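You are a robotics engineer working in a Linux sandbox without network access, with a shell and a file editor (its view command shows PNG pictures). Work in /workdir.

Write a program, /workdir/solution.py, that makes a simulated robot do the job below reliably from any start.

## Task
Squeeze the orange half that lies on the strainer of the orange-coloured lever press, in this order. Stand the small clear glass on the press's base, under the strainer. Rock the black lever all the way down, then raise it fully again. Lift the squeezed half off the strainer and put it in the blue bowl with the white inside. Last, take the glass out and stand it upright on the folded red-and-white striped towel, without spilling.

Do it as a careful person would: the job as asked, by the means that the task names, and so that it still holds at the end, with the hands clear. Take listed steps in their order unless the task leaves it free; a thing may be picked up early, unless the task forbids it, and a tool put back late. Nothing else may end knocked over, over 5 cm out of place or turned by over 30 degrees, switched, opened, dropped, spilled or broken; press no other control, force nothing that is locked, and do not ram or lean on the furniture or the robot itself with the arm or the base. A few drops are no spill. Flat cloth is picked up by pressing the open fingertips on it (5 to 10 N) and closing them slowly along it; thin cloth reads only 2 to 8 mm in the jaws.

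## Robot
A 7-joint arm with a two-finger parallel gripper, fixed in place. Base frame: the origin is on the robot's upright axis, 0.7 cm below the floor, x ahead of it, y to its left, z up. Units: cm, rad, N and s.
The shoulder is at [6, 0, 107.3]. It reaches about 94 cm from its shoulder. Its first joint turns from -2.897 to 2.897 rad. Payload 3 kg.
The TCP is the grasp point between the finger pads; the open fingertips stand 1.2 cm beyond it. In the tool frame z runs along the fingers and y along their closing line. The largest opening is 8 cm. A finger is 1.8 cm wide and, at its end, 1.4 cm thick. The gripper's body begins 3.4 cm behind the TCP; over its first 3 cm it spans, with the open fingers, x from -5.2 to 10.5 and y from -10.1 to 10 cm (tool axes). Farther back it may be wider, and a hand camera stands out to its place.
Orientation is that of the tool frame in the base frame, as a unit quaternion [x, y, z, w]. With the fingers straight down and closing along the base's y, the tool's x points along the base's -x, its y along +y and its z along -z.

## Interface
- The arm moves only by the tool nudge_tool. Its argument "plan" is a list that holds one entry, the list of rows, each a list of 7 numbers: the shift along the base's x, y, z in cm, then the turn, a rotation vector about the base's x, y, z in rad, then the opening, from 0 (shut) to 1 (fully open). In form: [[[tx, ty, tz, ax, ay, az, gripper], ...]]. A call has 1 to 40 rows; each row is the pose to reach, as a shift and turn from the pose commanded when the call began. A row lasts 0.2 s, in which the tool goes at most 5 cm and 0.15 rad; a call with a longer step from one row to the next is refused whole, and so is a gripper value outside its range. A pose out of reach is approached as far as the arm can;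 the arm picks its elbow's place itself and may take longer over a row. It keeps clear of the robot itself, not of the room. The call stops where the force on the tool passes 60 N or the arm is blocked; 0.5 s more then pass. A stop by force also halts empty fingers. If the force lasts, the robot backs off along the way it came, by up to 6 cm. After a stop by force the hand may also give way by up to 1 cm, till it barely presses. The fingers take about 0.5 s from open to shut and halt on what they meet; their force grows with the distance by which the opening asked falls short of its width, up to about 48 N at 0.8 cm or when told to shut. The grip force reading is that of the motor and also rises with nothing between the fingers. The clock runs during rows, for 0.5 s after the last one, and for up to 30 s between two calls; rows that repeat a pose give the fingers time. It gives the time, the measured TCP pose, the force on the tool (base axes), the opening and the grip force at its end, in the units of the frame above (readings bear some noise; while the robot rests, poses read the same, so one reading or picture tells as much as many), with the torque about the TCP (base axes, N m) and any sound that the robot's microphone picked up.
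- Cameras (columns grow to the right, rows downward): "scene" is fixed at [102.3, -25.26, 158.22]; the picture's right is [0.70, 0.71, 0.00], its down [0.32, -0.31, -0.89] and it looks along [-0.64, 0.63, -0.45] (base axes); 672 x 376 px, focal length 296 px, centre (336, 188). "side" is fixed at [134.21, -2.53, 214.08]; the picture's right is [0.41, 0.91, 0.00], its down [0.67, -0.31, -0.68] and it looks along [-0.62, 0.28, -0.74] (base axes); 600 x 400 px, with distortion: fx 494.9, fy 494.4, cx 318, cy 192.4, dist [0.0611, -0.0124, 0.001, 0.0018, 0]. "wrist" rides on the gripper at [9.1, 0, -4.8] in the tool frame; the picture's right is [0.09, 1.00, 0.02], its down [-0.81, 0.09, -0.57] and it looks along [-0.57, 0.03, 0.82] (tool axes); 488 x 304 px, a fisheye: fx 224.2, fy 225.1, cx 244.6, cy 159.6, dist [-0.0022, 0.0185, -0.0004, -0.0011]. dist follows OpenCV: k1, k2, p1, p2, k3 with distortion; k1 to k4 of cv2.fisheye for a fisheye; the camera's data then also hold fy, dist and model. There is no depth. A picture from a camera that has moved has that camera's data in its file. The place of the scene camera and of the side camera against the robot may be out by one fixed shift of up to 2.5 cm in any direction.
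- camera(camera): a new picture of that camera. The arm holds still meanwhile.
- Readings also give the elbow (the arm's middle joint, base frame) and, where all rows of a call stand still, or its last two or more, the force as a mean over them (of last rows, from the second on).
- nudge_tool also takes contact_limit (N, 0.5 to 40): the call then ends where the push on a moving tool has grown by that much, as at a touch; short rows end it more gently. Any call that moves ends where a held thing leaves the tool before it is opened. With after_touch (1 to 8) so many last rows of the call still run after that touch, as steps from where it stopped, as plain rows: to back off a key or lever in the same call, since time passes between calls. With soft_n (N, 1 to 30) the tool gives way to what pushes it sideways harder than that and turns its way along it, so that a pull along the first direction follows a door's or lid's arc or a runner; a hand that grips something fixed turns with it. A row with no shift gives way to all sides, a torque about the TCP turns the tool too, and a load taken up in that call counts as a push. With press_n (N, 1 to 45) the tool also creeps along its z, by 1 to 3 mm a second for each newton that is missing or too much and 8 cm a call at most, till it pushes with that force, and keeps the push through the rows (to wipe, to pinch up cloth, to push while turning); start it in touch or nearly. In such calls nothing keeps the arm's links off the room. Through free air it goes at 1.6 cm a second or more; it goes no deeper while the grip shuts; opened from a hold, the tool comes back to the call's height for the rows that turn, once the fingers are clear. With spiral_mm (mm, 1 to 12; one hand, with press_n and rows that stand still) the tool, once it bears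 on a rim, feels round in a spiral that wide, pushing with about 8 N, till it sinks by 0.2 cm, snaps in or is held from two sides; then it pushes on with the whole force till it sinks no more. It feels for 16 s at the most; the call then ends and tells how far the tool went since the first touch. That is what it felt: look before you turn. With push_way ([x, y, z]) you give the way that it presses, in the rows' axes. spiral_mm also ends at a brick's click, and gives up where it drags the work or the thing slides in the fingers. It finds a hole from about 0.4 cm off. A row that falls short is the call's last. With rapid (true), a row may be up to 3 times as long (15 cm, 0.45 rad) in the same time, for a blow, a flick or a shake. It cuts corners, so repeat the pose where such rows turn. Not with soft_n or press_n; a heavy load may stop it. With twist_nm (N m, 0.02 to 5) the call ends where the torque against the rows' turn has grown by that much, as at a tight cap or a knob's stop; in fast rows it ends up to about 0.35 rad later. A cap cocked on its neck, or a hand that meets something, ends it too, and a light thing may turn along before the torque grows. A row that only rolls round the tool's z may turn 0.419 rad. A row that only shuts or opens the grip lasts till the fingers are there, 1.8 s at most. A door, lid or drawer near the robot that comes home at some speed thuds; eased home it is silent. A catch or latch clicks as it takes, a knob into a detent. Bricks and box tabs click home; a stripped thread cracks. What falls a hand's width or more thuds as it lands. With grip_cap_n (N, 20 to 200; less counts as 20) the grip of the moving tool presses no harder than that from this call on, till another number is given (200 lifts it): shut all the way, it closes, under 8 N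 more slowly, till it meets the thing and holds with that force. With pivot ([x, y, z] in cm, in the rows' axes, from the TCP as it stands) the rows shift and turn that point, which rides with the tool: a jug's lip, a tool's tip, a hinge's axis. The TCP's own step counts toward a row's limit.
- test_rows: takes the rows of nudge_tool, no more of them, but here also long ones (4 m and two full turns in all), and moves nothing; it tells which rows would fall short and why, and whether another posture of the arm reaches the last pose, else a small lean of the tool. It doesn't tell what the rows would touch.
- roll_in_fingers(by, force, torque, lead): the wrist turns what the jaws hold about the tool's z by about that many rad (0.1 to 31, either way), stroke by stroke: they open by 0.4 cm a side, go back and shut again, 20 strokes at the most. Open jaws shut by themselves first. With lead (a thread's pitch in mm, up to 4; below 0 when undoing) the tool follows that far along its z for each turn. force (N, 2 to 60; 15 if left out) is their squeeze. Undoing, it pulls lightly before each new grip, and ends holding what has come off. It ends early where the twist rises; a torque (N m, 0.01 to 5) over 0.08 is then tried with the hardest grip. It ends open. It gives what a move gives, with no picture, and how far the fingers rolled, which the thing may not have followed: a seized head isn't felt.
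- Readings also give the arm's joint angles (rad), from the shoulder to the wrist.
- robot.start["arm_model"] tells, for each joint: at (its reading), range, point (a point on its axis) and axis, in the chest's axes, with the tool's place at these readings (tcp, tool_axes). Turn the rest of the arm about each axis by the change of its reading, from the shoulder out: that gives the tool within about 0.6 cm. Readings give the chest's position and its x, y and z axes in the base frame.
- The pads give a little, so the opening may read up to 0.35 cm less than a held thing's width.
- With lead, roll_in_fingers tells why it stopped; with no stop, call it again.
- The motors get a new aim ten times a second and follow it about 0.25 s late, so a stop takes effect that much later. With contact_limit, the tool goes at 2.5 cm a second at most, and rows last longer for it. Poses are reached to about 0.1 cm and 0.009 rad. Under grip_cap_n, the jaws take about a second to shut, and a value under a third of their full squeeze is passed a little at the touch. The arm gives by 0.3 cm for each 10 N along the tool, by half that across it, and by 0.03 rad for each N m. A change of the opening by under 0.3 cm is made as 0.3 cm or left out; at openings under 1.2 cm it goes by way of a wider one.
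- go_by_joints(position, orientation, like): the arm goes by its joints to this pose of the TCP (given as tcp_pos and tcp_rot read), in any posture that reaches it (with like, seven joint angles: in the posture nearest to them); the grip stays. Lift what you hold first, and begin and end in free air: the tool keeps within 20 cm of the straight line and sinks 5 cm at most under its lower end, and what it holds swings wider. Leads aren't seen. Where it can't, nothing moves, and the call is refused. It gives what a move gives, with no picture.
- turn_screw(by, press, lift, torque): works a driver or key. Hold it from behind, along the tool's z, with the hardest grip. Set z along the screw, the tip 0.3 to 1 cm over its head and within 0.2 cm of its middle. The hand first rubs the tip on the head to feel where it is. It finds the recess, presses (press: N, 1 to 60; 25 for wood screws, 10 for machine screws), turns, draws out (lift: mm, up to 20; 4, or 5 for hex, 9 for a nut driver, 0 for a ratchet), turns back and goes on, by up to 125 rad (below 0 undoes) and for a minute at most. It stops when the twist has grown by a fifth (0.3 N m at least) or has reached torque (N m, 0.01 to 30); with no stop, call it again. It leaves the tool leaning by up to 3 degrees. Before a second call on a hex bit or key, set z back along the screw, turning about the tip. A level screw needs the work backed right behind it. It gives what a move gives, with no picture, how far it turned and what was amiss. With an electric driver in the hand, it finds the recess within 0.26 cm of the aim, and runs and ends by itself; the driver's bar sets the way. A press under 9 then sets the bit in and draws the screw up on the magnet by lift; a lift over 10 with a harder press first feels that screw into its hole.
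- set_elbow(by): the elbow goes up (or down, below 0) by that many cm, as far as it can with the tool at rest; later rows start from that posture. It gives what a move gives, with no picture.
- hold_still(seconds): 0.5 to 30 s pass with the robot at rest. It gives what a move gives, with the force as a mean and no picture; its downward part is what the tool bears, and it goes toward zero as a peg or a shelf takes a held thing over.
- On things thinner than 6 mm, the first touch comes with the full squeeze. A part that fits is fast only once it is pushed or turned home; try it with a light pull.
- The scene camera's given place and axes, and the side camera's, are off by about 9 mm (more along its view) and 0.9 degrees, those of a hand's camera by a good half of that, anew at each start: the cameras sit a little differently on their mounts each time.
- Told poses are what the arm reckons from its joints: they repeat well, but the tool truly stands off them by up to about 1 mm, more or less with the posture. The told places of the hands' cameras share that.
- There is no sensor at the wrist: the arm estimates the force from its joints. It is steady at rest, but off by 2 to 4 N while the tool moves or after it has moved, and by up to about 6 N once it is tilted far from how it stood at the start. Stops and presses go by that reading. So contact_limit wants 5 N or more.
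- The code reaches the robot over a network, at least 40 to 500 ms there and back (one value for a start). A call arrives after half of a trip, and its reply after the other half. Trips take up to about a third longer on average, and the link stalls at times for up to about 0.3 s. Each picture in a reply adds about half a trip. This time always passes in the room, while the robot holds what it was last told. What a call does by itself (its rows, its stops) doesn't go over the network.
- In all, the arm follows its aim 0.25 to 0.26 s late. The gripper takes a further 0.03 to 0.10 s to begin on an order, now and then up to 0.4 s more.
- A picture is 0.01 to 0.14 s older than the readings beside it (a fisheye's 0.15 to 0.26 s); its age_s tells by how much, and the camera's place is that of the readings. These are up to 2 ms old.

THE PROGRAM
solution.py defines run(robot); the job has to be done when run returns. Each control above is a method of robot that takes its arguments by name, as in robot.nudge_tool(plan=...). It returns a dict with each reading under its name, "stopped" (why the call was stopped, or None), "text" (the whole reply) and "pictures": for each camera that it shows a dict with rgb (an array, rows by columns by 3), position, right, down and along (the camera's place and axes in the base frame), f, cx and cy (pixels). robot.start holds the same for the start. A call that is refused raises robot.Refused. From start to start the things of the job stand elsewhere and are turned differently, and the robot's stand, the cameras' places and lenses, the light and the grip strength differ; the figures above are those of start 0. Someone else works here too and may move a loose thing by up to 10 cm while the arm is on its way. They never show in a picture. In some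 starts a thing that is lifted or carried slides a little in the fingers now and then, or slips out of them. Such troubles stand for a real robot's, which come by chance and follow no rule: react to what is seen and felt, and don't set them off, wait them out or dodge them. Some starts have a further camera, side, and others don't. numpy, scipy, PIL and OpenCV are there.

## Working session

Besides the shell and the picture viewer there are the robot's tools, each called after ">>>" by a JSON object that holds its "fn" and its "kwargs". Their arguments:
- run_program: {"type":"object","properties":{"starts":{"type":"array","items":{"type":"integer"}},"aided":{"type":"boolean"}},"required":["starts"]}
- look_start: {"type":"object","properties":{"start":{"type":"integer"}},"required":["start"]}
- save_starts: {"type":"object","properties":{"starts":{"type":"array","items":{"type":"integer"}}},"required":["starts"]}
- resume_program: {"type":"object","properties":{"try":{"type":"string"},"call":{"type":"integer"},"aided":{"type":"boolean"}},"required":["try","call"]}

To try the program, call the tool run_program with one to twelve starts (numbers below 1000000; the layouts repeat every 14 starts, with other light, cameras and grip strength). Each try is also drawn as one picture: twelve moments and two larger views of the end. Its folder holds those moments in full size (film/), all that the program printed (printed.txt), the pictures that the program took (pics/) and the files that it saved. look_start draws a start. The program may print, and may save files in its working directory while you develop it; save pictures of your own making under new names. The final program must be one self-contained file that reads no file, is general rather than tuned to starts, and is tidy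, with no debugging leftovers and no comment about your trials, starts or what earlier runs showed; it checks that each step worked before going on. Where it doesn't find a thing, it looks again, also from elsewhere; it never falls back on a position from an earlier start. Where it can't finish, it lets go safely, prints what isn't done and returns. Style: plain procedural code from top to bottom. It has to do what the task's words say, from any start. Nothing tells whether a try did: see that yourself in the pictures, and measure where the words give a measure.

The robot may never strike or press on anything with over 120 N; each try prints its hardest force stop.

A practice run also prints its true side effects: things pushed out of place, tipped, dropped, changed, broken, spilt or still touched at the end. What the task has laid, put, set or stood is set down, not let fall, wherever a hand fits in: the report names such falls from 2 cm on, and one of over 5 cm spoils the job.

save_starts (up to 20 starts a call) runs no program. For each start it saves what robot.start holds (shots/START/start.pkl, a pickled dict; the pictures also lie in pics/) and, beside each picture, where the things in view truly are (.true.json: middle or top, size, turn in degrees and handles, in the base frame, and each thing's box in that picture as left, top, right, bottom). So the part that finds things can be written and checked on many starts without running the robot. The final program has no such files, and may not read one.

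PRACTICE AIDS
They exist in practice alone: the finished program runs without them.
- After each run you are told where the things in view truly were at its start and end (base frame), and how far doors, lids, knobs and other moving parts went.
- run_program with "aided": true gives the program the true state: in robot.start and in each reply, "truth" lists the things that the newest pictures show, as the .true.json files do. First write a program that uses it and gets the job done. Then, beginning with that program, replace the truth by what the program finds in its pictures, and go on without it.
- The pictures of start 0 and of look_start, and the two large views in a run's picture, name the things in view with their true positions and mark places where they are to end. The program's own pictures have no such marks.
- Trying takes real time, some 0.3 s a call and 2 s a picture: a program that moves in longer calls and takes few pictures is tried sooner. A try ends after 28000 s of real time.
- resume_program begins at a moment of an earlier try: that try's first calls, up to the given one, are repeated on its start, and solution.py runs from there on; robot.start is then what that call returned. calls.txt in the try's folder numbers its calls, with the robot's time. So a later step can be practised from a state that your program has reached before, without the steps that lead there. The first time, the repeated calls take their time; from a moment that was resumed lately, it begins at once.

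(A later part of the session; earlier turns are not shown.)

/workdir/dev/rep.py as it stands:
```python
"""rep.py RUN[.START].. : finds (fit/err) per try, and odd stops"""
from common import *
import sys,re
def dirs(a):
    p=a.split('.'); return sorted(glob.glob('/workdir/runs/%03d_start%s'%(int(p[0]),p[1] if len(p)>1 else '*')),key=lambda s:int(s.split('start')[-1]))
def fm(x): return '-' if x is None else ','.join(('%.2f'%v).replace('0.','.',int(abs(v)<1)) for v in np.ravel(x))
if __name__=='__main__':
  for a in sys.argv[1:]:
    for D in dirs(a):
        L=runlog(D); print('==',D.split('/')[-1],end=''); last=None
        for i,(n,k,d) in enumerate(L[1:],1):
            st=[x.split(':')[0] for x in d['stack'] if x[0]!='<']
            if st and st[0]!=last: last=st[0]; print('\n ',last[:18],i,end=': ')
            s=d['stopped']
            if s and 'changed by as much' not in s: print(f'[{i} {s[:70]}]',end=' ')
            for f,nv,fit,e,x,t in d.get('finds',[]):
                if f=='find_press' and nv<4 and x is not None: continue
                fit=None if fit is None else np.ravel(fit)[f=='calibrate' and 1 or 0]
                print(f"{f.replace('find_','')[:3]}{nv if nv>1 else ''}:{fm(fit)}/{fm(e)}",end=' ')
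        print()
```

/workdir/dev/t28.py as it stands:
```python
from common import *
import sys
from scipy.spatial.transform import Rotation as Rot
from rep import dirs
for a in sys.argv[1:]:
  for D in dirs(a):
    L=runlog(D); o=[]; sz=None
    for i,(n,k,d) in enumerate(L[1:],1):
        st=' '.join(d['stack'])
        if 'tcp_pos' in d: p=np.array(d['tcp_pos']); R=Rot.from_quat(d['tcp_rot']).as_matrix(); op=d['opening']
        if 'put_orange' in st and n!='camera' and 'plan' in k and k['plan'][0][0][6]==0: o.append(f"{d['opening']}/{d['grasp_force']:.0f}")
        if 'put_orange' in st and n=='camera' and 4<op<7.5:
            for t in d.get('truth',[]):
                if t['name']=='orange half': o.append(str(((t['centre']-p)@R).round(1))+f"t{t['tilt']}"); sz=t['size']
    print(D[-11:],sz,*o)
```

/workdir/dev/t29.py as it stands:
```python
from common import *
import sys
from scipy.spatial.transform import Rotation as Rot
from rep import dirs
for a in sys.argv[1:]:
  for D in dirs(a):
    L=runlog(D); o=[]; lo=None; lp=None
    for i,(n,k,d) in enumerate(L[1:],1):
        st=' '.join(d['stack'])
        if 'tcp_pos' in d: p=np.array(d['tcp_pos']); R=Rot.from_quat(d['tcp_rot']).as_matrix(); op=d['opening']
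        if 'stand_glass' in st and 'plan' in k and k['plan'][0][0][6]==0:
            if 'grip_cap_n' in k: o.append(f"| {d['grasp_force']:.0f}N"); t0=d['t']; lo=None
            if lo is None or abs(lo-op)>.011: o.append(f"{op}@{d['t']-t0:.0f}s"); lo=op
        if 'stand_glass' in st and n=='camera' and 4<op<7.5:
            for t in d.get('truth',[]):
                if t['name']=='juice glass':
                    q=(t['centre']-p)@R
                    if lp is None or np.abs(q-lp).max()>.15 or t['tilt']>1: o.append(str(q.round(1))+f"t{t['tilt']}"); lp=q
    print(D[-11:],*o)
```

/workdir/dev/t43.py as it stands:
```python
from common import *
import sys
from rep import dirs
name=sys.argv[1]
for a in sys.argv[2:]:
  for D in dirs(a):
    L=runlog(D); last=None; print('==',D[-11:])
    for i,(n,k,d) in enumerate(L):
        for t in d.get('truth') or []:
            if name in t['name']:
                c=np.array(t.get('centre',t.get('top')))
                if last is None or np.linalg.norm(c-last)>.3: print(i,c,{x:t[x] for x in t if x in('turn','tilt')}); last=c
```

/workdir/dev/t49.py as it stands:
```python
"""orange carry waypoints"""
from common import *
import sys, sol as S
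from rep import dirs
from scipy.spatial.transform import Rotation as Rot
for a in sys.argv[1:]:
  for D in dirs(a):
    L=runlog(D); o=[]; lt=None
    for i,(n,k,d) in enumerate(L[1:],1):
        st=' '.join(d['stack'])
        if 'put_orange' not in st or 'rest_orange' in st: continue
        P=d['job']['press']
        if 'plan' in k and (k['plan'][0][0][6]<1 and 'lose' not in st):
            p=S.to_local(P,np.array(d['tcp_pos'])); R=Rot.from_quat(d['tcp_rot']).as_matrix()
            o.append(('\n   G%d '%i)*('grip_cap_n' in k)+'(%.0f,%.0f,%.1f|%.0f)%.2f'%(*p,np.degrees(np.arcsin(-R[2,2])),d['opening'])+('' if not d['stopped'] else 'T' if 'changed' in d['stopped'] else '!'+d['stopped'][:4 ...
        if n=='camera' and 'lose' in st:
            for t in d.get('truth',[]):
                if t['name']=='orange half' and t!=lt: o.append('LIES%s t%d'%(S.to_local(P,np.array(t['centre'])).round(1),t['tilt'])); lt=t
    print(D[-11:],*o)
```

>>> {"fn": "run_program", "kwargs": {"starts": [51,54,55,56,57,58,59,60,61,62,63,64], "aided": true}}

```text
start 51: the program ran to its end; ended at 314 s after 171 calls; force stops 0; side effects: none; picture: runs/024_start51/film.png
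truly, at the start (base frame, cm): juice glass middle [34.0, 13.5, 95.1], turned 123.0 degrees; citrus press stand top [62.7, -15.4, 92.7], turned -93.0 degrees; citrus press lever middle [63.9, -15.5, 123.4], turned to -62.0 degrees (shut -62.0, open 0.0); orange half middle [63.0, -15.5, 107.6], turned -3.0 degrees; cereal bowl middle [59.3, -36.3, 93.7], turned -16.0 degrees; folded tea towel middle [71.6, 29.2, 91.5], turned -100.0 degrees
truly, at the end (base frame, cm): juice glass middle [70.7, 28.5, 96.8], turned 168.0 degrees; citrus press stand top [62.7, -15.4, 92.7], turned -93.0 degrees; citrus press lever middle [63.9, -15.5, 123.4], turned to -62.0 degrees (shut -62.0, open 0.0); orange half middle [59.3, -36.4, 93.0], turned -53.0 degrees; cereal bowl middle [59.4, -36.4, 93.7], turned -16.0 degrees; folded tea towel middle [71.6, 29.2, 91.5], turned -100.0 degrees; outlet reset button middle [88.0, 57.9, 112.9], slid to -0.0 (shut 0.0, open 0.2); outlet test button middle [87.8, 59.6, 112.9], slid to -0.0 (shut 0.0, open 0.2); dishwasher start button middle [27.8, 29.1, 80.3], slid to -0.0 (shut 0.0, open 0.3)
truly, parts that move: citrus press lever turns from -62 (shut) to 0 (open) degrees: -62 at the start, -62 to -0 on the way, -62 at the end; flatware drawer slides from 0 (shut) to 440 (open) mm: 0 at the start, 0 to 0 on the way, 0 at the end; dishwasher start button slides from 0 (shut) to 3 (open) mm: -0 at the start, -0 to -0 on the way, -0 at the end; dishwasher cycle button slides from 0 (shut) to 3 (open) mm: -0 at the start, -0 to -0 on the way, -0 at the end; outlet reset button slides from 0 (shut) to 2 (open) mm: -0 at the start, -0 to -0 on the way, -0 at the end; outlet test button slides from 0 (shut) to 2 (open) mm: -0 at the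 start, -0 to -0 on the way, -0 at the end
Done.
cpu 31

start 54: the program ran to its end; ended at 294 s after 154 calls; force stops 0; side effects: none; picture: runs/024_start54/film.png
truly, at the start (base frame, cm): juice glass middle [-1.0, 45.0, 95.3], turned -75.0 degrees; citrus press stand top [27.1, 55.6, 92.7], turned 7.0 degrees; citrus press lever middle [26.9, 56.7, 123.5], turned to -62.0 degrees (shut -62.0, open 0.0); orange half middle [27.1, 55.9, 107.7], turned 97.0 degrees; cereal bowl middle [48.6, 56.2, 93.7], turned -84.0 degrees; folded tea towel middle [7.7, 73.3, 91.6], turned -153.0 degrees
truly, at the end (base frame, cm): juice glass middle [7.3, 72.4, 97.0], turned -14.0 degrees; citrus press stand top [27.1, 55.6, 92.7], turned 7.0 degrees; citrus press lever middle [26.9, 56.7, 123.5], turned to -62.0 degrees (shut -62.0, open 0.0); orange half middle [48.4, 56.2, 93.1], turned 92.0 degrees; cereal bowl middle [48.4, 56.2, 93.7], turned -84.0 degrees; folded tea towel middle [7.7, 73.3, 91.6], turned -153.0 degrees; citrus press middle [27.7, 49.9, 102.2], turned 7.0 degrees; outlet reset button middle [-24.5, 92.3, 113.0], slid to -0.0 (shut 0.0, open 0.2); outlet test button middle [-26.2, 92.4, 113.0], slid to -0.0 (shut 0.0, open 0.2)
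truly, parts that move: citrus press lever turns from -62 (shut) to 0 (open) degrees: -62 at the start, -62 to 0 on the way, -62 at the end; flatware drawer slides from 0 (shut) to 440 (open) mm: 0 at the start, 0 to 0 on the way, 0 at the end; dishwasher cycle button slides from 0 (shut) to 3 (open) mm: -0 at the start, -0 to -0 on the way, -0 at the end; dishwasher start button slides from 0 (shut) to 3 (open) mm: -0 at the start, -0 to -0 on the way, -0 at the end; outlet reset button slides from 0 (shut) to 2 (open) mm: -0 at the start, -0 to -0 on the way, -0 at the end; outlet test button slides from 0 (shut) to 2 (open) mm: -0 at the start, -0 to -0 on the way, -0 at the end
Done.
cpu 26

start 55: the program ran to its end; ended at 526 s after 227 calls; force stops 0; side effects: none; picture: runs/024_start55/film.png
truly, at the start (base frame, cm): juice glass middle [24.3, 37.7, 95.3], turned 159.0 degrees; citrus press stand top [60.2, 28.5, 92.8], turned -52.0 degrees; citrus press lever middle [61.1, 29.2, 123.6], turned to -62.0 degrees (shut -62.0, open 0.0); orange half middle [60.4, 28.6, 107.8], turned 38.0 degrees; cereal bowl middle [88.9, 11.6, 93.8], turned 48.0 degrees; folded tea towel middle [40.9, 52.1, 91.7], turned -113.0 degrees
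truly, at the end (base frame, cm): juice glass middle [40.6, 51.0, 97.0], turned -169.0 degrees; citrus press stand top [60.2, 28.5, 92.8], turned -52.0 degrees; citrus press lever middle [61.2, 29.2, 123.6], turned to -62.0 degrees (shut -62.0, open 0.0); orange half middle [88.7, 11.6, 93.2], turned 20.0 degrees; cereal bowl middle [88.8, 11.6, 93.8], turned 48.0 degrees; folded tea towel middle [41.0, 52.1, 91.7], turned -113.0 degrees; outlet reset button middle [42.9, 85.1, 113.1], slid to -0.0 (shut 0.0, open 0.2); outlet test button middle [41.6, 86.1, 113.1], slid to -0.0 (shut 0.0, open 0.2); citrus press middle [55.8, 25.0, 102.3], turned -52.0 degrees; dishwasher start button middle [21.4, 21.9, 80.5], slid to -0.0 (shut 0.0, open 0.3)
truly, parts that move: citrus press lever turns from -62 (shut) to 0 (open) degrees: -62 at the start, -62 to 0 on the way, -62 at the end; dishwasher start button slides from 0 (shut) to 3 (open) mm: -0 at the start, -0 to -0 on the way, -0 at the end; flatware drawer slides from 0 (shut) to 440 (open) mm: 56.6 at the start, 56.6 to 56.6 on the way, 56.6 at the end; outlet reset button slides from 0 (shut) to 2 (open) mm: -0 at the start, -0 to -0 on the way, -0 at the end; outlet test button slides from 0 (shut) to 2 (open) mm: -0 at the start, -0 to -0 on the way, -0 at the end
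The orange half slipped out of the fingers.
The orange half slipped out of the fingers.
Done.
cpu 32

start 56: the program ran to its end; ended at 315 s after 172 calls; force stops 0; side effects: orange half was let fall 2 cm into its place; picture: runs/024_start56/film.png
truly, at the start (base frame, cm): juice glass middle [19.5, 40.1, 96.5], turned -15.0 degrees; citrus press stand top [55.4, 60.9, 94.1], turned 6.0 degrees; citrus press lever middle [55.3, 62.0, 124.8], turned to -62.0 degrees (shut -62.0, open 0.0); orange half middle [55.4, 61.2, 109.0], turned 96.0 degrees; cereal bowl middle [76.3, 29.9, 95.1], turned -45.0 degrees; folded tea towel middle [21.7, 74.6, 92.9], turned -128.0 degrees
truly, at the end (base frame, cm): juice glass middle [21.6, 74.8, 98.2], turned 44.0 degrees; citrus press stand top [55.4, 60.9, 94.1], turned 6.0 degrees; citrus press lever middle [55.3, 62.0, 124.8], turned to -62.0 degrees (shut -62.0, open 0.0); orange half middle [76.3, 30.2, 94.4], turned 24.0 degrees; cereal bowl middle [76.3, 30.2, 95.1], turned -45.0 degrees; folded tea towel middle [21.7, 74.6, 92.9], turned -128.0 degrees; outlet reset button middle [5.4, 89.1, 114.3], slid to -0.0 (shut 0.0, open 0.2); outlet test button middle [3.7, 89.2, 114.3], slid to -0.0 (shut 0.0, open 0.2); citrus press middle [56.0, 55.2, 103.5], turned 6.0 degrees
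truly, parts that move: citrus press lever turns from -62 (shut) to 0 (open) degrees: -62 at the start, -62 to 0 on the way, -62 at the end; flatware drawer slides from 0 (shut) to 440 (open) mm: 0 at the start, 0 to 0 on the way, 0 at the end; dishwasher start button slides from 0 (shut) to 3 (open) mm: -0 at the start, -0 to -0 on the way, -0 at the end; dishwasher cycle button slides from 0 (shut) to 3 (open) mm: -0 at the start, -0 to -0 on the way, -0 at the end; outlet reset button slides from 0 (shut) to 2 (open) mm: -0 at the start, -0 to -0 on the way, -0 at the end; outlet test button slides from 0 (shut) to 2 (open) mm: -0 at the start, -0 to -0 on the way, -0 at the end
Done.
cpu 29

start 57: the program ran to its end; ended at 265 s after 143 calls; force stops 0; side effects: none; picture: runs/024_start57/film.png
truly, at the start (base frame, cm): juice glass middle [77.2, 28.9, 95.4], turned 159.0 degrees; citrus press stand top [75.8, 13.5, 93.0], turned -95.0 degrees; citrus press lever middle [76.9, 13.4, 123.8], turned to -62.0 degrees (shut -62.0, open 0.0); orange half middle [76.1, 13.4, 108.0], turned -5.0 degrees; cereal bowl middle [84.1, -8.0, 94.0], turned 4.0 degrees; folded tea towel middle [77.8, 45.4, 91.9], turned 175.0 degrees
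truly, at the end (base frame, cm): juice glass middle [76.9, 45.3, 97.0], turned 179.0 degrees; citrus press stand top [75.8, 13.5, 93.0], turned -95.0 degrees; citrus press lever middle [76.9, 13.4, 123.8], turned to -62.0 degrees (shut -62.0, open 0.0); orange half middle [84.2, -7.7, 93.4], turned 34.0 degrees; cereal bowl middle [84.0, -7.8, 94.0], turned 4.0 degrees; folded tea towel middle [77.8, 45.4, 91.9], turned 175.0 degrees; citrus press middle [70.1, 14.0, 102.4], turned -95.0 degrees; dishwasher start button middle [45.7, 31.9, 80.7], slid to -0.0 (shut 0.0, open 0.3)
truly, parts that move: citrus press lever turns from -62 (shut) to 0 (open) degrees: -62 at the start, -62 to 0 on the way, -62 at the end; dishwasher start button slides from 0 (shut) to 3 (open) mm: -0 at the start, -0 to -0 on the way, -0 at the end; flatware drawer slides from 0 (shut) to 440 (open) mm: 0 at the start, 0 to 0 on the way, 0 at the end; dishwasher cycle button slides from 0 (shut) to 3 (open) mm: -0 at the start, -0 to -0 on the way, -0 at the end; outlet reset button slides from 0 (shut) to 2 (open) mm: -0 at the start, -0 to -0 on the way, -0 at the end; outlet test button slides from 0 (shut) to 2 (open) mm: -0 at the start, -0 to -0 on the way, -0 at the end
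Done.
cpu 22

start 58: the program ran to its end; ended at 295 s after 150 calls; force stops 0; side effects: none; picture: runs/024_start58/film.png
truly, at the start (base frame, cm): juice glass middle [61.0, -30.8, 94.7], turned -61.0 degrees; citrus press stand top [35.9, -63.3, 92.4], turned -145.0 degrees; citrus press lever middle [36.5, -64.3, 123.2], turned to -62.0 degrees (shut -62.0, open 0.0); orange half middle [36.1, -63.6, 107.4], turned -55.0 degrees; cereal bowl middle [16.7, -72.0, 93.4], turned -26.0 degrees; folded tea towel middle [70.3, -42.5, 91.3], turned -70.0 degrees
truly, at the end (base frame, cm): juice glass middle [70.4, -42.5, 96.3], turned -49.0 degrees; citrus press stand top [35.9, -63.3, 92.4], turned -145.0 degrees; citrus press lever middle [36.5, -64.3, 123.2], turned to -62.0 degrees (shut -62.0, open 0.0); orange half middle [16.8, -71.9, 92.8], turned -61.0 degrees; cereal bowl middle [16.8, -71.9, 93.4], turned -26.0 degrees; folded tea towel middle [70.3, -42.4, 91.3], turned -70.0 degrees; outlet reset button middle [93.1, -43.4, 112.7], slid to -0.0 (shut 0.0, open 0.2); outlet test button middle [94.2, -42.1, 112.7], slid to -0.0 (shut 0.0, open 0.2)
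truly, parts that move: citrus press lever turns from -62 (shut) to 0 (open) degrees: -62 at the start, -62 to -0 on the way, -62 at the end; flatware drawer slides from 0 (shut) to 440 (open) mm: 29.9 at the start, 29.9 to 29.9 on the way, 29.9 at the end; dishwasher start button slides from 0 (shut) to 3 (open) mm: -0 at the start, -0 to -0 on the way, -0 at the end; dishwasher cycle button slides from 0 (shut) to 3 (open) mm: -0 at the start, -0 to -0 on the way, -0 at the end; outlet reset button slides from 0 (shut) to 2 (open) mm: -0 at the start, -0 to -0 on the way, -0 at the end; outlet test button slides from 0 (shut) to 2 (open) mm: -0 at the start, -0 to -0 on the way, -0 at the end
Done.
cpu 24

start 59: the program ran to its end; ended at 287 s after 146 calls; force stops 0; side effects: none; picture: runs/024_start59/film.png
truly, at the start (base frame, cm): juice glass middle [34.8, 31.0, 94.8], turned -20.0 degrees; citrus press stand top [60.2, 40.2, 92.5], turned -27.0 degrees; citrus press lever middle [60.7, 41.3, 123.2], turned to -62.0 degrees (shut -62.0, open 0.0); orange half middle [60.3, 40.5, 107.4], turned 63.0 degrees; cereal bowl middle [72.2, 21.0, 93.5], turned 19.0 degrees; folded tea towel middle [26.5, 62.8, 91.3], turned 14.0 degrees
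truly, at the end (base frame, cm): juice glass middle [26.5, 62.6, 96.4], turned 46.0 degrees; citrus press stand top [60.2, 40.3, 92.5], turned -27.0 degrees; citrus press lever middle [60.7, 41.3, 123.2], turned to -62.0 degrees (shut -62.0, open 0.0); orange half middle [72.3, 21.0, 92.8], turned -3.0 degrees; cereal bowl middle [72.2, 21.0, 93.5], turned 19.0 degrees; folded tea towel middle [26.5, 62.8, 91.3], turned 14.0 degrees
truly, parts that move: citrus press lever turns from -62 (shut) to 0 (open) degrees: -62 at the start, -62 to -0 on the way, -62 at the end; flatware drawer slides from 0 (shut) to 440 (open) mm: 0 at the start, 0 to 0 on the way, 0 at the end; dishwasher start button slides from 0 (shut) to 3 (open) mm: -0 at the start, -0 to -0 on the way, -0 at the end; dishwasher cycle button slides from 0 (shut) to 3 (open) mm: -0 at the start, -0 to -0 on the way, -0 at the end
Done.
cpu 27

start 60: the program ran to its end; ended at 286 s after 146 calls; force stops 0; side effects: none; picture: runs/024_start60/film.png
truly, at the start (base frame, cm): juice glass middle [65.7, -23.4, 94.9], turned -36.0 degrees; citrus press stand top [61.3, -59.7, 92.6], turned -129.0 degrees; citrus press lever middle [62.2, -60.5, 123.4], turned to -62.0 degrees (shut -62.0, open 0.0); orange half middle [61.6, -59.9, 107.6], turned -39.0 degrees; cereal bowl middle [33.7, -85.1, 93.6], turned -104.0 degrees; folded tea towel middle [88.0, -34.4, 91.5], turned 132.0 degrees
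truly, at the end (base frame, cm): juice glass middle [87.2, -33.6, 96.6], turned -15.0 degrees; citrus press stand top [61.3, -59.8, 92.6], turned -129.0 degrees; citrus press lever middle [62.2, -60.5, 123.4], turned to -62.0 degrees (shut -62.0, open 0.0); orange half middle [33.7, -85.0, 93.0], turned -92.0 degrees; cereal bowl middle [33.7, -85.0, 93.6], turned -104.0 degrees; folded tea towel middle [88.0, -34.4, 91.5], turned 132.0 degrees; outlet reset button middle [114.6, -44.8, 112.9], slid to -0.0 (shut 0.0, open 0.2); outlet test button middle [115.9, -43.7, 112.9], slid to -0.0 (shut 0.0, open 0.2); citrus press middle [56.9, -56.2, 102.1], turned -129.0 degrees
truly, parts that move: citrus press lever turns from -62 (shut) to 0 (open) degrees: -62 at the start, -62 to 0 on the way, -62 at the end; flatware drawer slides from 0 (shut) to 440 (open) mm: 0 at the start, 0 to 0 on the way, 0 at the end; dishwasher start button slides from 0 (shut) to 3 (open) mm: -0 at the start, -0 to -0 on the way, -0 at the end; dishwasher cycle button slides from 0 (shut) to 3 (open) mm: -0 at the start, -0 to -0 on the way, -0 at the end; outlet test button slides from 0 (shut) to 2 (open) mm: -0 at the start, -0 to -0 on the way, -0 at the end; outlet reset button slides from 0 (shut) to 2 (open) mm: -0 at the start, -0 to -0 on the way, -0 at the end
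Done.
cpu 28

start 61: the program ran to its end; ended at 314 s after 142 calls; force stops 0; side effects: none; picture: runs/024_start61/film.png
truly, at the start (base frame, cm): juice glass middle [63.2, -27.1, 94.9], turned -125.0 degrees; citrus press stand top [55.2, -48.8, 92.4], turned -139.0 degrees; citrus press lever middle [55.9, -49.6, 123.2], turned to -62.0 degrees (shut -62.0, open 0.0); orange half middle [55.4, -49.0, 107.4], turned -49.0 degrees; cereal bowl middle [31.1, -69.9, 93.4], turned 70.0 degrees; folded tea towel middle [86.0, -33.7, 91.3], turned -92.0 degrees
truly, at the end (base frame, cm): juice glass middle [85.3, -33.3, 96.6], turned -112.0 degrees; citrus press stand top [55.2, -48.7, 92.4], turned -139.0 degrees; citrus press lever middle [55.9, -49.6, 123.2], turned to -62.0 degrees (shut -62.0, open 0.0); orange half middle [31.3, -70.0, 92.8], turned -90.0 degrees; cereal bowl middle [31.4, -69.8, 93.4], turned 70.0 degrees; folded tea towel middle [86.0, -33.7, 91.3], turned -92.0 degrees; citrus press middle [51.5, -44.4, 101.8], turned -139.0 degrees; outlet reset button middle [117.6, -23.7, 112.6], slid to -0.0 (shut 0.0, open 0.2); outlet test button middle [118.6, -22.4, 112.6], slid to -0.0 (shut 0.0, open 0.2)
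truly, parts that move: citrus press lever turns from -62 (shut) to 0 (open) degrees: -62 at the start, -62 to -0 on the way, -62 at the end; flatware drawer slides from 0 (shut) to 440 (open) mm: 0 at the start, 0 to 0 on the way, 0 at the end; dishwasher start button slides from 0 (shut) to 3 (open) mm: -0 at the start, -0 to -0 on the way, -0 at the end; outlet reset button slides from 0 (shut) to 2 (open) mm: -0 at the start, -0 to -0 on the way, -0 at the end; outlet test button slides from 0 (shut) to 2 (open) mm: -0 at the start, -0 to -0 on the way, -0 at the end
Done.
cpu 25

start 62: the program ran to its end; ended at 277 s after 147 calls; force stops 0; side effects: none; picture: runs/024_start62/film.png
truly, at the start (base frame, cm): juice glass middle [30.7, 23.4, 96.0], turned -166.0 degrees; citrus press stand top [61.4, 30.1, 93.8], turned -31.0 degrees; citrus press lever middle [62.0, 31.0, 124.5], turned to -62.0 degrees (shut -62.0, open 0.0); orange half middle [61.6, 30.3, 108.7], turned 59.0 degrees; cereal bowl middle [80.4, 14.7, 94.8], turned -50.0 degrees; folded tea towel middle [44.5, 58.1, 92.6], turned -179.0 degrees
truly, at the end (base frame, cm): juice glass middle [43.9, 57.7, 97.7], turned -81.0 degrees; citrus press stand top [61.4, 30.1, 93.8], turned -31.0 degrees; citrus press lever middle [62.0, 31.0, 124.5], turned to -62.0 degrees (shut -62.0, open 0.0); orange half middle [80.4, 14.9, 94.1], turned 35.0 degrees; cereal bowl middle [80.3, 14.8, 94.8], turned -50.0 degrees; folded tea towel middle [44.5, 58.1, 92.6], turned -179.0 degrees; outlet reset button middle [48.0, 84.1, 114.0], slid to -0.0 (shut 0.0, open 0.2); citrus press middle [58.5, 25.2, 103.2], turned -31.0 degrees; outlet test button middle [46.7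, 85.2, 114.0], slid to -0.0 (shut 0.0, open 0.2); dishwasher cycle button middle [17.2, 28.4, 81.4], slid to -0.0 (shut 0.0, open 0.3); dishwasher start button middle [26.6, 20.9, 81.4], slid to -0.0 (shut 0.0, open 0.3)
truly, parts that move: citrus press lever turns from -62 (shut) to 0 (open) degrees: -62 at the start, -62 to 0 on the way, -62 at the end; dishwasher start button slides from 0 (shut) to 3 (open) mm: -0 at the start, -0 to -0 on the way, -0 at the end; dishwasher cycle button slides from 0 (shut) to 3 (open) mm: -0 at the start, -0 to -0 on the way, -0 at the end; flatware drawer slides from 0 (shut) to 440 (open) mm: 0 at the start, 0 to 0 on the way, 0 at the end; outlet reset button slides from 0 (shut) to 2 (open) mm: -0 at the start, -0 to -0 on the way, -0 at the end; outlet test button slides from 0 (shut) to 2 (open) mm: -0 at the start, -0 to -0 on the way, -0 at the end
Done.
cpu 23

start 63: the program ran to its end; ended at 312 s after 179 calls; force stops 0; side effects: none; picture: runs/024_start63/film.png
truly, at the start (base frame, cm): juice glass middle [46.8, 9.5, 94.7], turned 1.0 degrees; citrus press stand top [75.4, -9.2, 92.5], turned -76.0 degrees; citrus press lever middle [76.5, -8.9, 123.3], turned to -62.0 degrees (shut -62.0, open 0.0); orange half middle [75.7, -9.1, 107.5], turned 14.0 degrees; cereal bowl middle [59.4, -33.9, 93.5], turned 101.0 degrees; folded tea towel middle [77.7, 23.1, 91.4], turned 31.0 degrees
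truly, at the end (base frame, cm): juice glass middle [76.9, 22.6, 96.4], turned 52.0 degrees; citrus press stand top [75.4, -9.2, 92.5], turned -76.0 degrees; citrus press lever middle [76.5, -8.9, 123.3], turned to -62.0 degrees (shut -62.0, open 0.0); orange half middle [59.5, -34.0, 92.9], turned -52.0 degrees; cereal bowl middle [59.4, -33.9, 93.5], turned 101.0 degrees; folded tea towel middle [77.7, 23.1, 91.4], turned 31.0 degrees; citrus press middle [69.9, -10.5, 101.9], turned -76.0 degrees
truly, parts that move: citrus press lever turns from -62 (shut) to 0 (open) degrees: -62 at the start, -62 to -0 on the way, -62 at the end; flatware drawer slides from 0 (shut) to 440 (open) mm: 0 at the start, 0 to 0 on the way, 0 at the end; dishwasher start button slides from 0 (shut) to 3 (open) mm: -0 at the start, -0 to -0 on the way, -0 at the end
Done.
cpu 31

start 64: the program ran to its end; ended at 295 s after 150 calls; force stops 0; side effects: none; picture: runs/024_start64/film.png
truly, at the start (base frame, cm): juice glass middle [7.6, 61.1, 96.2], turned 8.0 degrees; citrus press stand top [23.8, 45.2, 93.5], turned -34.0 degrees; citrus press lever middle [24.4, 46.2, 124.3], turned to -62.0 degrees (shut -62.0, open 0.0); orange half middle [23.9, 45.5, 108.5], turned 56.0 degrees; cereal bowl middle [42.6, 35.9, 94.5], turned 118.0 degrees; folded tea towel middle [-0.6, 80.7, 92.4], turned 150.0 degrees
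truly, at the end (base frame, cm): juice glass middle [-0.3, 80.3, 97.8], turned 37.0 degrees; citrus press stand top [23.7, 45.2, 93.5], turned -34.0 degrees; citrus press lever middle [24.4, 46.2, 124.3], turned to -62.0 degrees (shut -62.0, open 0.0); orange half middle [42.5, 35.7, 93.9], turned 40.0 degrees; cereal bowl middle [42.7, 35.8, 94.5], turned 117.0 degrees; folded tea towel middle [-0.6, 80.7, 92.4], turned 150.0 degrees; citrus press middle [20.5, 40.5, 103.0], turned -34.0 degrees; outlet reset button middle [10.4, 108.4, 113.8], slid to -0.0 (shut 0.0, open 0.2); outlet test button middle [9.1, 109.5, 113.8], slid to -0.0 (shut 0.0, open 0.2)
truly, parts that move: citrus press lever turns from -62 (shut) to 0 (open) degrees: -62 at the start, -62 to 0 on the way, -62 at the end; flatware drawer slides from 0 (shut) to 440 (open) mm: 0 at the start, 0 to 0 on the way, 0 at the end; outlet reset button slides from 0 (shut) to 2 (open) mm: -0 at the start, -0 to -0 on the way, -0 at the end; outlet test button slides from 0 (shut) to 2 (open) mm: -0 at the start, -0 to -0 on the way, -0 at the end
Done.
cpu 28
```

```bash
cd /workdir/dev; export OMP_NUM_THREADS=1 OPENBLAS_NUM_THREADS=1; cp -r parts parts_v5; python rep.py 24.51 24.55 24.56 24.63 | grep -v "first_look" | cut -c1-330; python t49.py 24.55; python t29.py 24.51 24.55 24.56 24.63; python t43.py glass 24.51 24.56 24.63 | tr '\n' ' ' | sed "s/{'tilt': 0}//g; s/==/\n/g"
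```

```text
== 024_start51
  survey 7: cal9:.02/.00 pre9:1.09/.51,-.82 fit9:.56/.22,-.52 roo9:.91/-53.07,-23.80,5.62 tow9:.88/.96 bow9:.72/.07 gla9:.61/.09,.05 
  stand_glass_under_ 42: gla:.63/.12 gla:.60/.16 gla:.60/.12 gla:.63/.18 fit:.29/.32,-2.02 gla3:.54/.13 
  rock_lever 68: gla:.54/.11 
  put_orange_in_bowl 92: bow:.69/.07 ora:-/.16 
  stand_glass_on_tow 119: gla:.35/- gla3:.50/.17 gla:.33/- gla:.53/.17 gla:.61/.14 gla:.43/.08 tow:.84/.25 gla3:.69/.28 tow3:.79/.25 
== 024_start55
  survey 6: cal9:.04/.05 pre9:1.13/.54,-1.84 fit9:.59/.25,-.64 roo9:.87/-78.17,-25.41,52.44 tow9:.86/.91 bow9:.50/.13 gla9:.70/.13,.00 
  stand_glass_under_ 35: gla:.67/.08 gla:.63/.13 gla:.24/- gla3:.19/- gla3:.44/.16 gla:.68/.11 gla:.65/.15 gla:.69/.09 gla:.70/.11 fit:.37/.09,-1.54 gla3:.76/.07 
  rock_lever 77: gla:.55/.17 
  put_orange_in_bowl 101: [110 stopped in row 3: the held thing left the tool; the commanded pose is ] ora3:.87/.18 [142 stopped in row 3: the held thing left the tool; the commanded pose is ] ora3:.87/.19 bow:.75/.20 ora:-/.17 
  stand_glass_on_tow 191: gla:.59/.12 gla:.73/.06 gla:.73/.05 gla:.66/.13 tow:.79/.38 gla3:.73/.10 tow3:.71/.06 
== 024_start56
  survey 6: cal9:.02/.02 pre9:1.11/.41,-.65 fit9:.53/.03,-.20 roo9:.91/-98.66,-25.08,88.18 tow9:.91/1.18 bow9:.64/.16 gla9:.55/5.17,-.05 
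  stand_glass_under_ 38: gla:.23/- gla3:.65/.14 gla:.64/.14 gla:.61/.13 gla:.60/.19 gla:.76/.18 fit:.29/.22,-2.30 gla3:.67/.12 
  rock_lever 85: gla:.60/.28 
  put_orange_in_bowl 109: bow:.68/.13 ora:-/.39 
  stand_glass_on_tow 135: gla:.51/.20 gla:.64/.05 gla:.71/.06 gla:.53/.21 tow:.80/.10 tow:.78/.43 gla3:.68/.27 tow3:.69/.10 
== 024_start63
  survey 6: cal9:.04/-.01 pre9:1.15/.44,-1.01 fit9:.58/.13,-.41 roo9:.90/-46.91,-38.27,2.67 tow9:.92/1.01 bow9:.68/.41 gla9:.52/.08,.00 
  stand_glass_under_ 37: gla:.73/.15 gla:.66/.09 gla:.35/- gla3:.30/- gla3:.43/.20 gla:.64/.26 gla:.63/.16 gla:.76/.20 gla:.69/.09 fit:.40/.18,-.41 gla3:.62/.07 
  rock_lever 76: gla:.57/.08 
  put_orange_in_bowl 101: bow:.60/.16 ora:-/.28 
  stand_glass_on_tow 127: gla:.35/- gla3:.57/.08 gla:.38/.35 gla:.62/.07 gla:.69/.06 gla:.51/.05 tow:.91/.11 gla3:.77/.38 tow3:.88/.11 
024_start55 
   G117 (-0,-4,14.9|45)0.00 (-0,-4,17.0|45)0.00 LIES[-0.4  0.7 15. ] t0 
   G148 (0,-4,14.9|45)0.00 (0,-4,17.2|45)0.00 LIES[-0.1  0.7 15. ] t0 
   G179 (-0,-4,14.9|45)6.51 (-0,-4,17.2|45)6.51 (-0,-11,17.2|45)6.51 (30,6,15.0|64)6.51 (31,12,9.0|64)6.51 (31,12,1.8|64)6.51 (31,12,1.8|64)7.01 (31,12,3.7|64)7.01
024_start51 | 65N 6.23@0s [-2.6 -0.   1.1]t0 | 64N 6.19@0s [-2.8  0.   0.9]t1
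024_start55 | 39N 6.04@0s 5.98@10s [-1.9  0.   0.9]t1 | 39N 6.04@0s 5.95@15s [-1.7  0.1  0.8]t2 [-1.8  0.1  0.8]t2
024_start56 | 41N 6.26@0s [-2.5 -0.1  1.1]t0 | 41N 6.27@0s
024_start63 | 32N 5.85@0s [-2.8  0.   1.1]t0 | 32N 5.89@0s

 024_start51 0 [34.  13.5 95.1]  54 [34.1 13.5 98.5]  55 [54.7 -5.1 98.5]  56 [55.8 -5.9 98.5]  58 [ 62.9 -15.6  97.8]  59 [ 62.9 -15.6  97.1]  153 [ 63.  -15.6  97.6]  154 [54.6 -7.  98.4]  155 [58.1 20.6 98.5] {'tilt': 1} 156 [59.6 33.  98.5] {'tilt': 1} 158 [70.7 28.6 97.7]  160 [70.7 28.5 96.8]  
 024_start56 0 [19.5 40.1 96.5]  31 [24.6 40.9 96.5]  72 [ 24.6  40.9 100. ]  73 [45.7 54.1 99.9]  75 [55.5 61.1 99.2]  76 [55.5 61.  98.5]  149 [55.5 61.1 99.2]  150 [ 45.4  54.4 100. ]  151 [18.9 62.2 99.9]  152 [15.6 63.2 99.9]  154 [21.6 73.5 99.1] {'tilt': 1} 156 [ 21.6  73.5 100. ] {'tilt': 1} 157 [15.6 64.3 99.9]  159 [21.6 74.8 99.2]  161 [21.6 74.8 98.2]  
 024_start63 0 [46.8  9.5 94.7]  43 [49.   1.3 94.7]  63 [49.   1.3 98.1]  64 [65.9 -1.9 98.1]  66 [75.5 -9.2 97.5]  67 [75.6 -9.2 96.7]  161 [75.5 -9.2 97.4]  162 [66.1 -1.8 98.2]  163 [66.1 26.1 98.1]  164 [66.1 28.1 98.1]  166 [76.8 22.6 97.5]  168 [76.9 22.6 96.4]  
```

```bash
cd /workdir/dev; export OMP_NUM_THREADS=1 OPENBLAS_NUM_THREADS=1; for r in "105 112" "138 143" "169 178"; do python show.py 24.55 $r | cut -d' ' -f1,3- | cut -c1-110; echo; done; python t28.py 24 | cut -c1-120
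```

```text
105 nu p [ 0.   0.3 17.2] yp 0 45 F [1 0 0] o 7.97 
106 nu p [ 0.   0.4 15.4] yp 0 45 F [ 1 -1  1] o 7.97 in row 16: TOUCH
107 nu p [ 0.   0.4 15.4] yp 0 45 F [ 1 -1  1] o 7.97 in row 3: TOUCH
108 nu p [ 0.   0.4 15.5] yp 0 45 F [ 1 -1  0] o 7.97 
109 nu p [ 0.   0.4 15.4] yp 0 45 F [ 1 -1  0] o 6.17 
110 nu p [-0.1  0.6 17.6] yp -1 44 F [0 2 8] o 1.89 in row 3: the held thing left the tool
111 ho p [ 0.   0.7 17.7] yp -1 44 F [1 3 8] o 0.0 
112 nu p [ 0.1  0.6 17.8] yp -1 43 F [-2  2  4] o 0.0 in row 3: TOUCH

138 nu p [ 0.   0.3 15.4] yp 0 45 F [-1  0 -2] o 8.0 in row 16: TOUCH
139 nu p [-0.   0.3 15.3] yp 0 45 F [-1 -2  2] o 8.0 in row 4: TOUCH
140 nu p [-0.   0.3 15.5] yp 0 45 F [ 0 -3  2] o 8.0 
141 nu p [ 0.   0.3 15.4] yp 0 45 F [ 0 -3  2] o 6.2 
142 nu p [-0.   0.4 17.6] yp 1 44 F [-1  1 12] o 3.16 in row 3: the held thing left the tool
143 ho p [-0.   0.4 18. ] yp 1 44 F [ 0  0 20] o 0.0 

169 nu p [-0.   0.3 17.2] yp 0 45 F [ 1 -1  0] o 8.0 
170 nu p [-0.1  0.4 15.3] yp 0 45 F [ 1 -1  1] o 8.0 in row 16: TOUCH
171 nu p [-0.   0.3 15.4] yp 0 45 F [ 1 -2  2] o 8.0 in row 3: TOUCH
172 nu p [-0.1  0.4 15.4] yp 0 45 F [-1 -2  2] o 8.0 
173 nu p [-0.1  0.4 15.4] yp 0 45 F [ 0 -2  2] o 6.2 
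174 nu p [-0.1  0.4 16.7] yp 0 45 F [1 0 0] o 6.2 
175 nu p [-0.  -3.3 16.6] yp 0 45 F [-1 -1  0] o 6.2 
176 nu p [-0.1 -3.2 16.1] yp 0 45 F [0 0 0] o 6.2 
177 nu p [-0.1 -3.2 16.1] yp 0 45 F [0 0 1] o 8.0 
178 nu p [-0.1 -3.8 14.9] yp 0 45 F [0 0 0] o 8.0 

024_start51 [7.2, 7.2, 3.5] 6.19/29 6.16/29 6.16/28 6.16/29 6.54/26 6.54/26 6.54/27 6.54/26 6.44/29 6.44/28 [-0.9 -0.1  
024_start54 [7.2, 7.2, 3.5] 6.24/27 6.24/28 6.24/27 6.24/27 6.61/28 6.61/27 6.61/27 6.61/27 6.61/27 6.61/26 [-0.9  0.1 -
024_start55 [7.2, 7.2, 3.5] 6.17/24 1.89/2 0.0/14 0.0/13 0.0/14 0.0/9 0.0/10 0.0/10 6.2/25 3.16/4 0.0/8 0.0/7 0.0/31 0.0
024_start56 [7.2, 7.2, 3.5] 6.18/24 6.18/24 6.18/24 6.18/24 6.65/22 6.65/23 6.65/23 6.65/23 6.65/23 6.65/23 [-0.7  0.1 -
024_start57 [7.2, 7.2, 3.5] 6.29/25 6.29/25 6.29/25 6.29/25 6.67/25 6.67/25 6.67/25 6.67/25 6.67/26 6.67/25 [-0.8  0.1  
024_start58 [7.2, 7.2, 3.5] 6.1/30 6.1/30 6.1/31 6.1/30 6.4/30 6.4/30 6.4/30 6.4/30 6.4/29 6.4/30 [-0.8  0.  -0.2]t19 6.
024_start59 [7.2, 7.2, 3.5] 6.19/26 6.19/26 6.19/27 6.19/27 6.46/26 6.46/26 6.46/26 6.46/26 6.46/25 6.46/25 [-0.8 -0.  -
024_start60 [7.2, 7.2, 3.5] 6.19/28 6.19/29 6.19/28 6.19/28 6.59/26 6.59/26 6.59/26 6.59/27 6.59/26 6.59/27 [-0.9 -0.  -
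024_start61 [7.2, 7.2, 3.5] 6.21/28 6.21/27 6.21/28 6.21/27 6.6/26 6.6/26 6.6/26 6.6/27 6.6/26 6.6/26 [-0.9  0.1 -0.2]t1
024_start62 [7.2, 7.2, 3.5] 6.19/28 6.19/28 6.19/28 6.19/28 6.6/26 6.6/26 6.6/26 6.55/25 6.55/24 6.55/24 [-0.6 -0.2  0. 
024_start63 [7.2, 7.2, 3.5] 6.2/30 6.2/30 6.2/30 6.2/30 6.4/30 6.4/29 6.4/30 6.4/30 6.4/30 6.4/29 [-1.   0.  -0.2]t19 6.
024_start64 [7.2, 7.2, 3.5] 6.24/29 6.24/28 6.24/28 6.24/28 6.62/26 6.62/27 6.62/26 6.62/27 6.62/27 [-0.9  0.  -0.1]t19 
```

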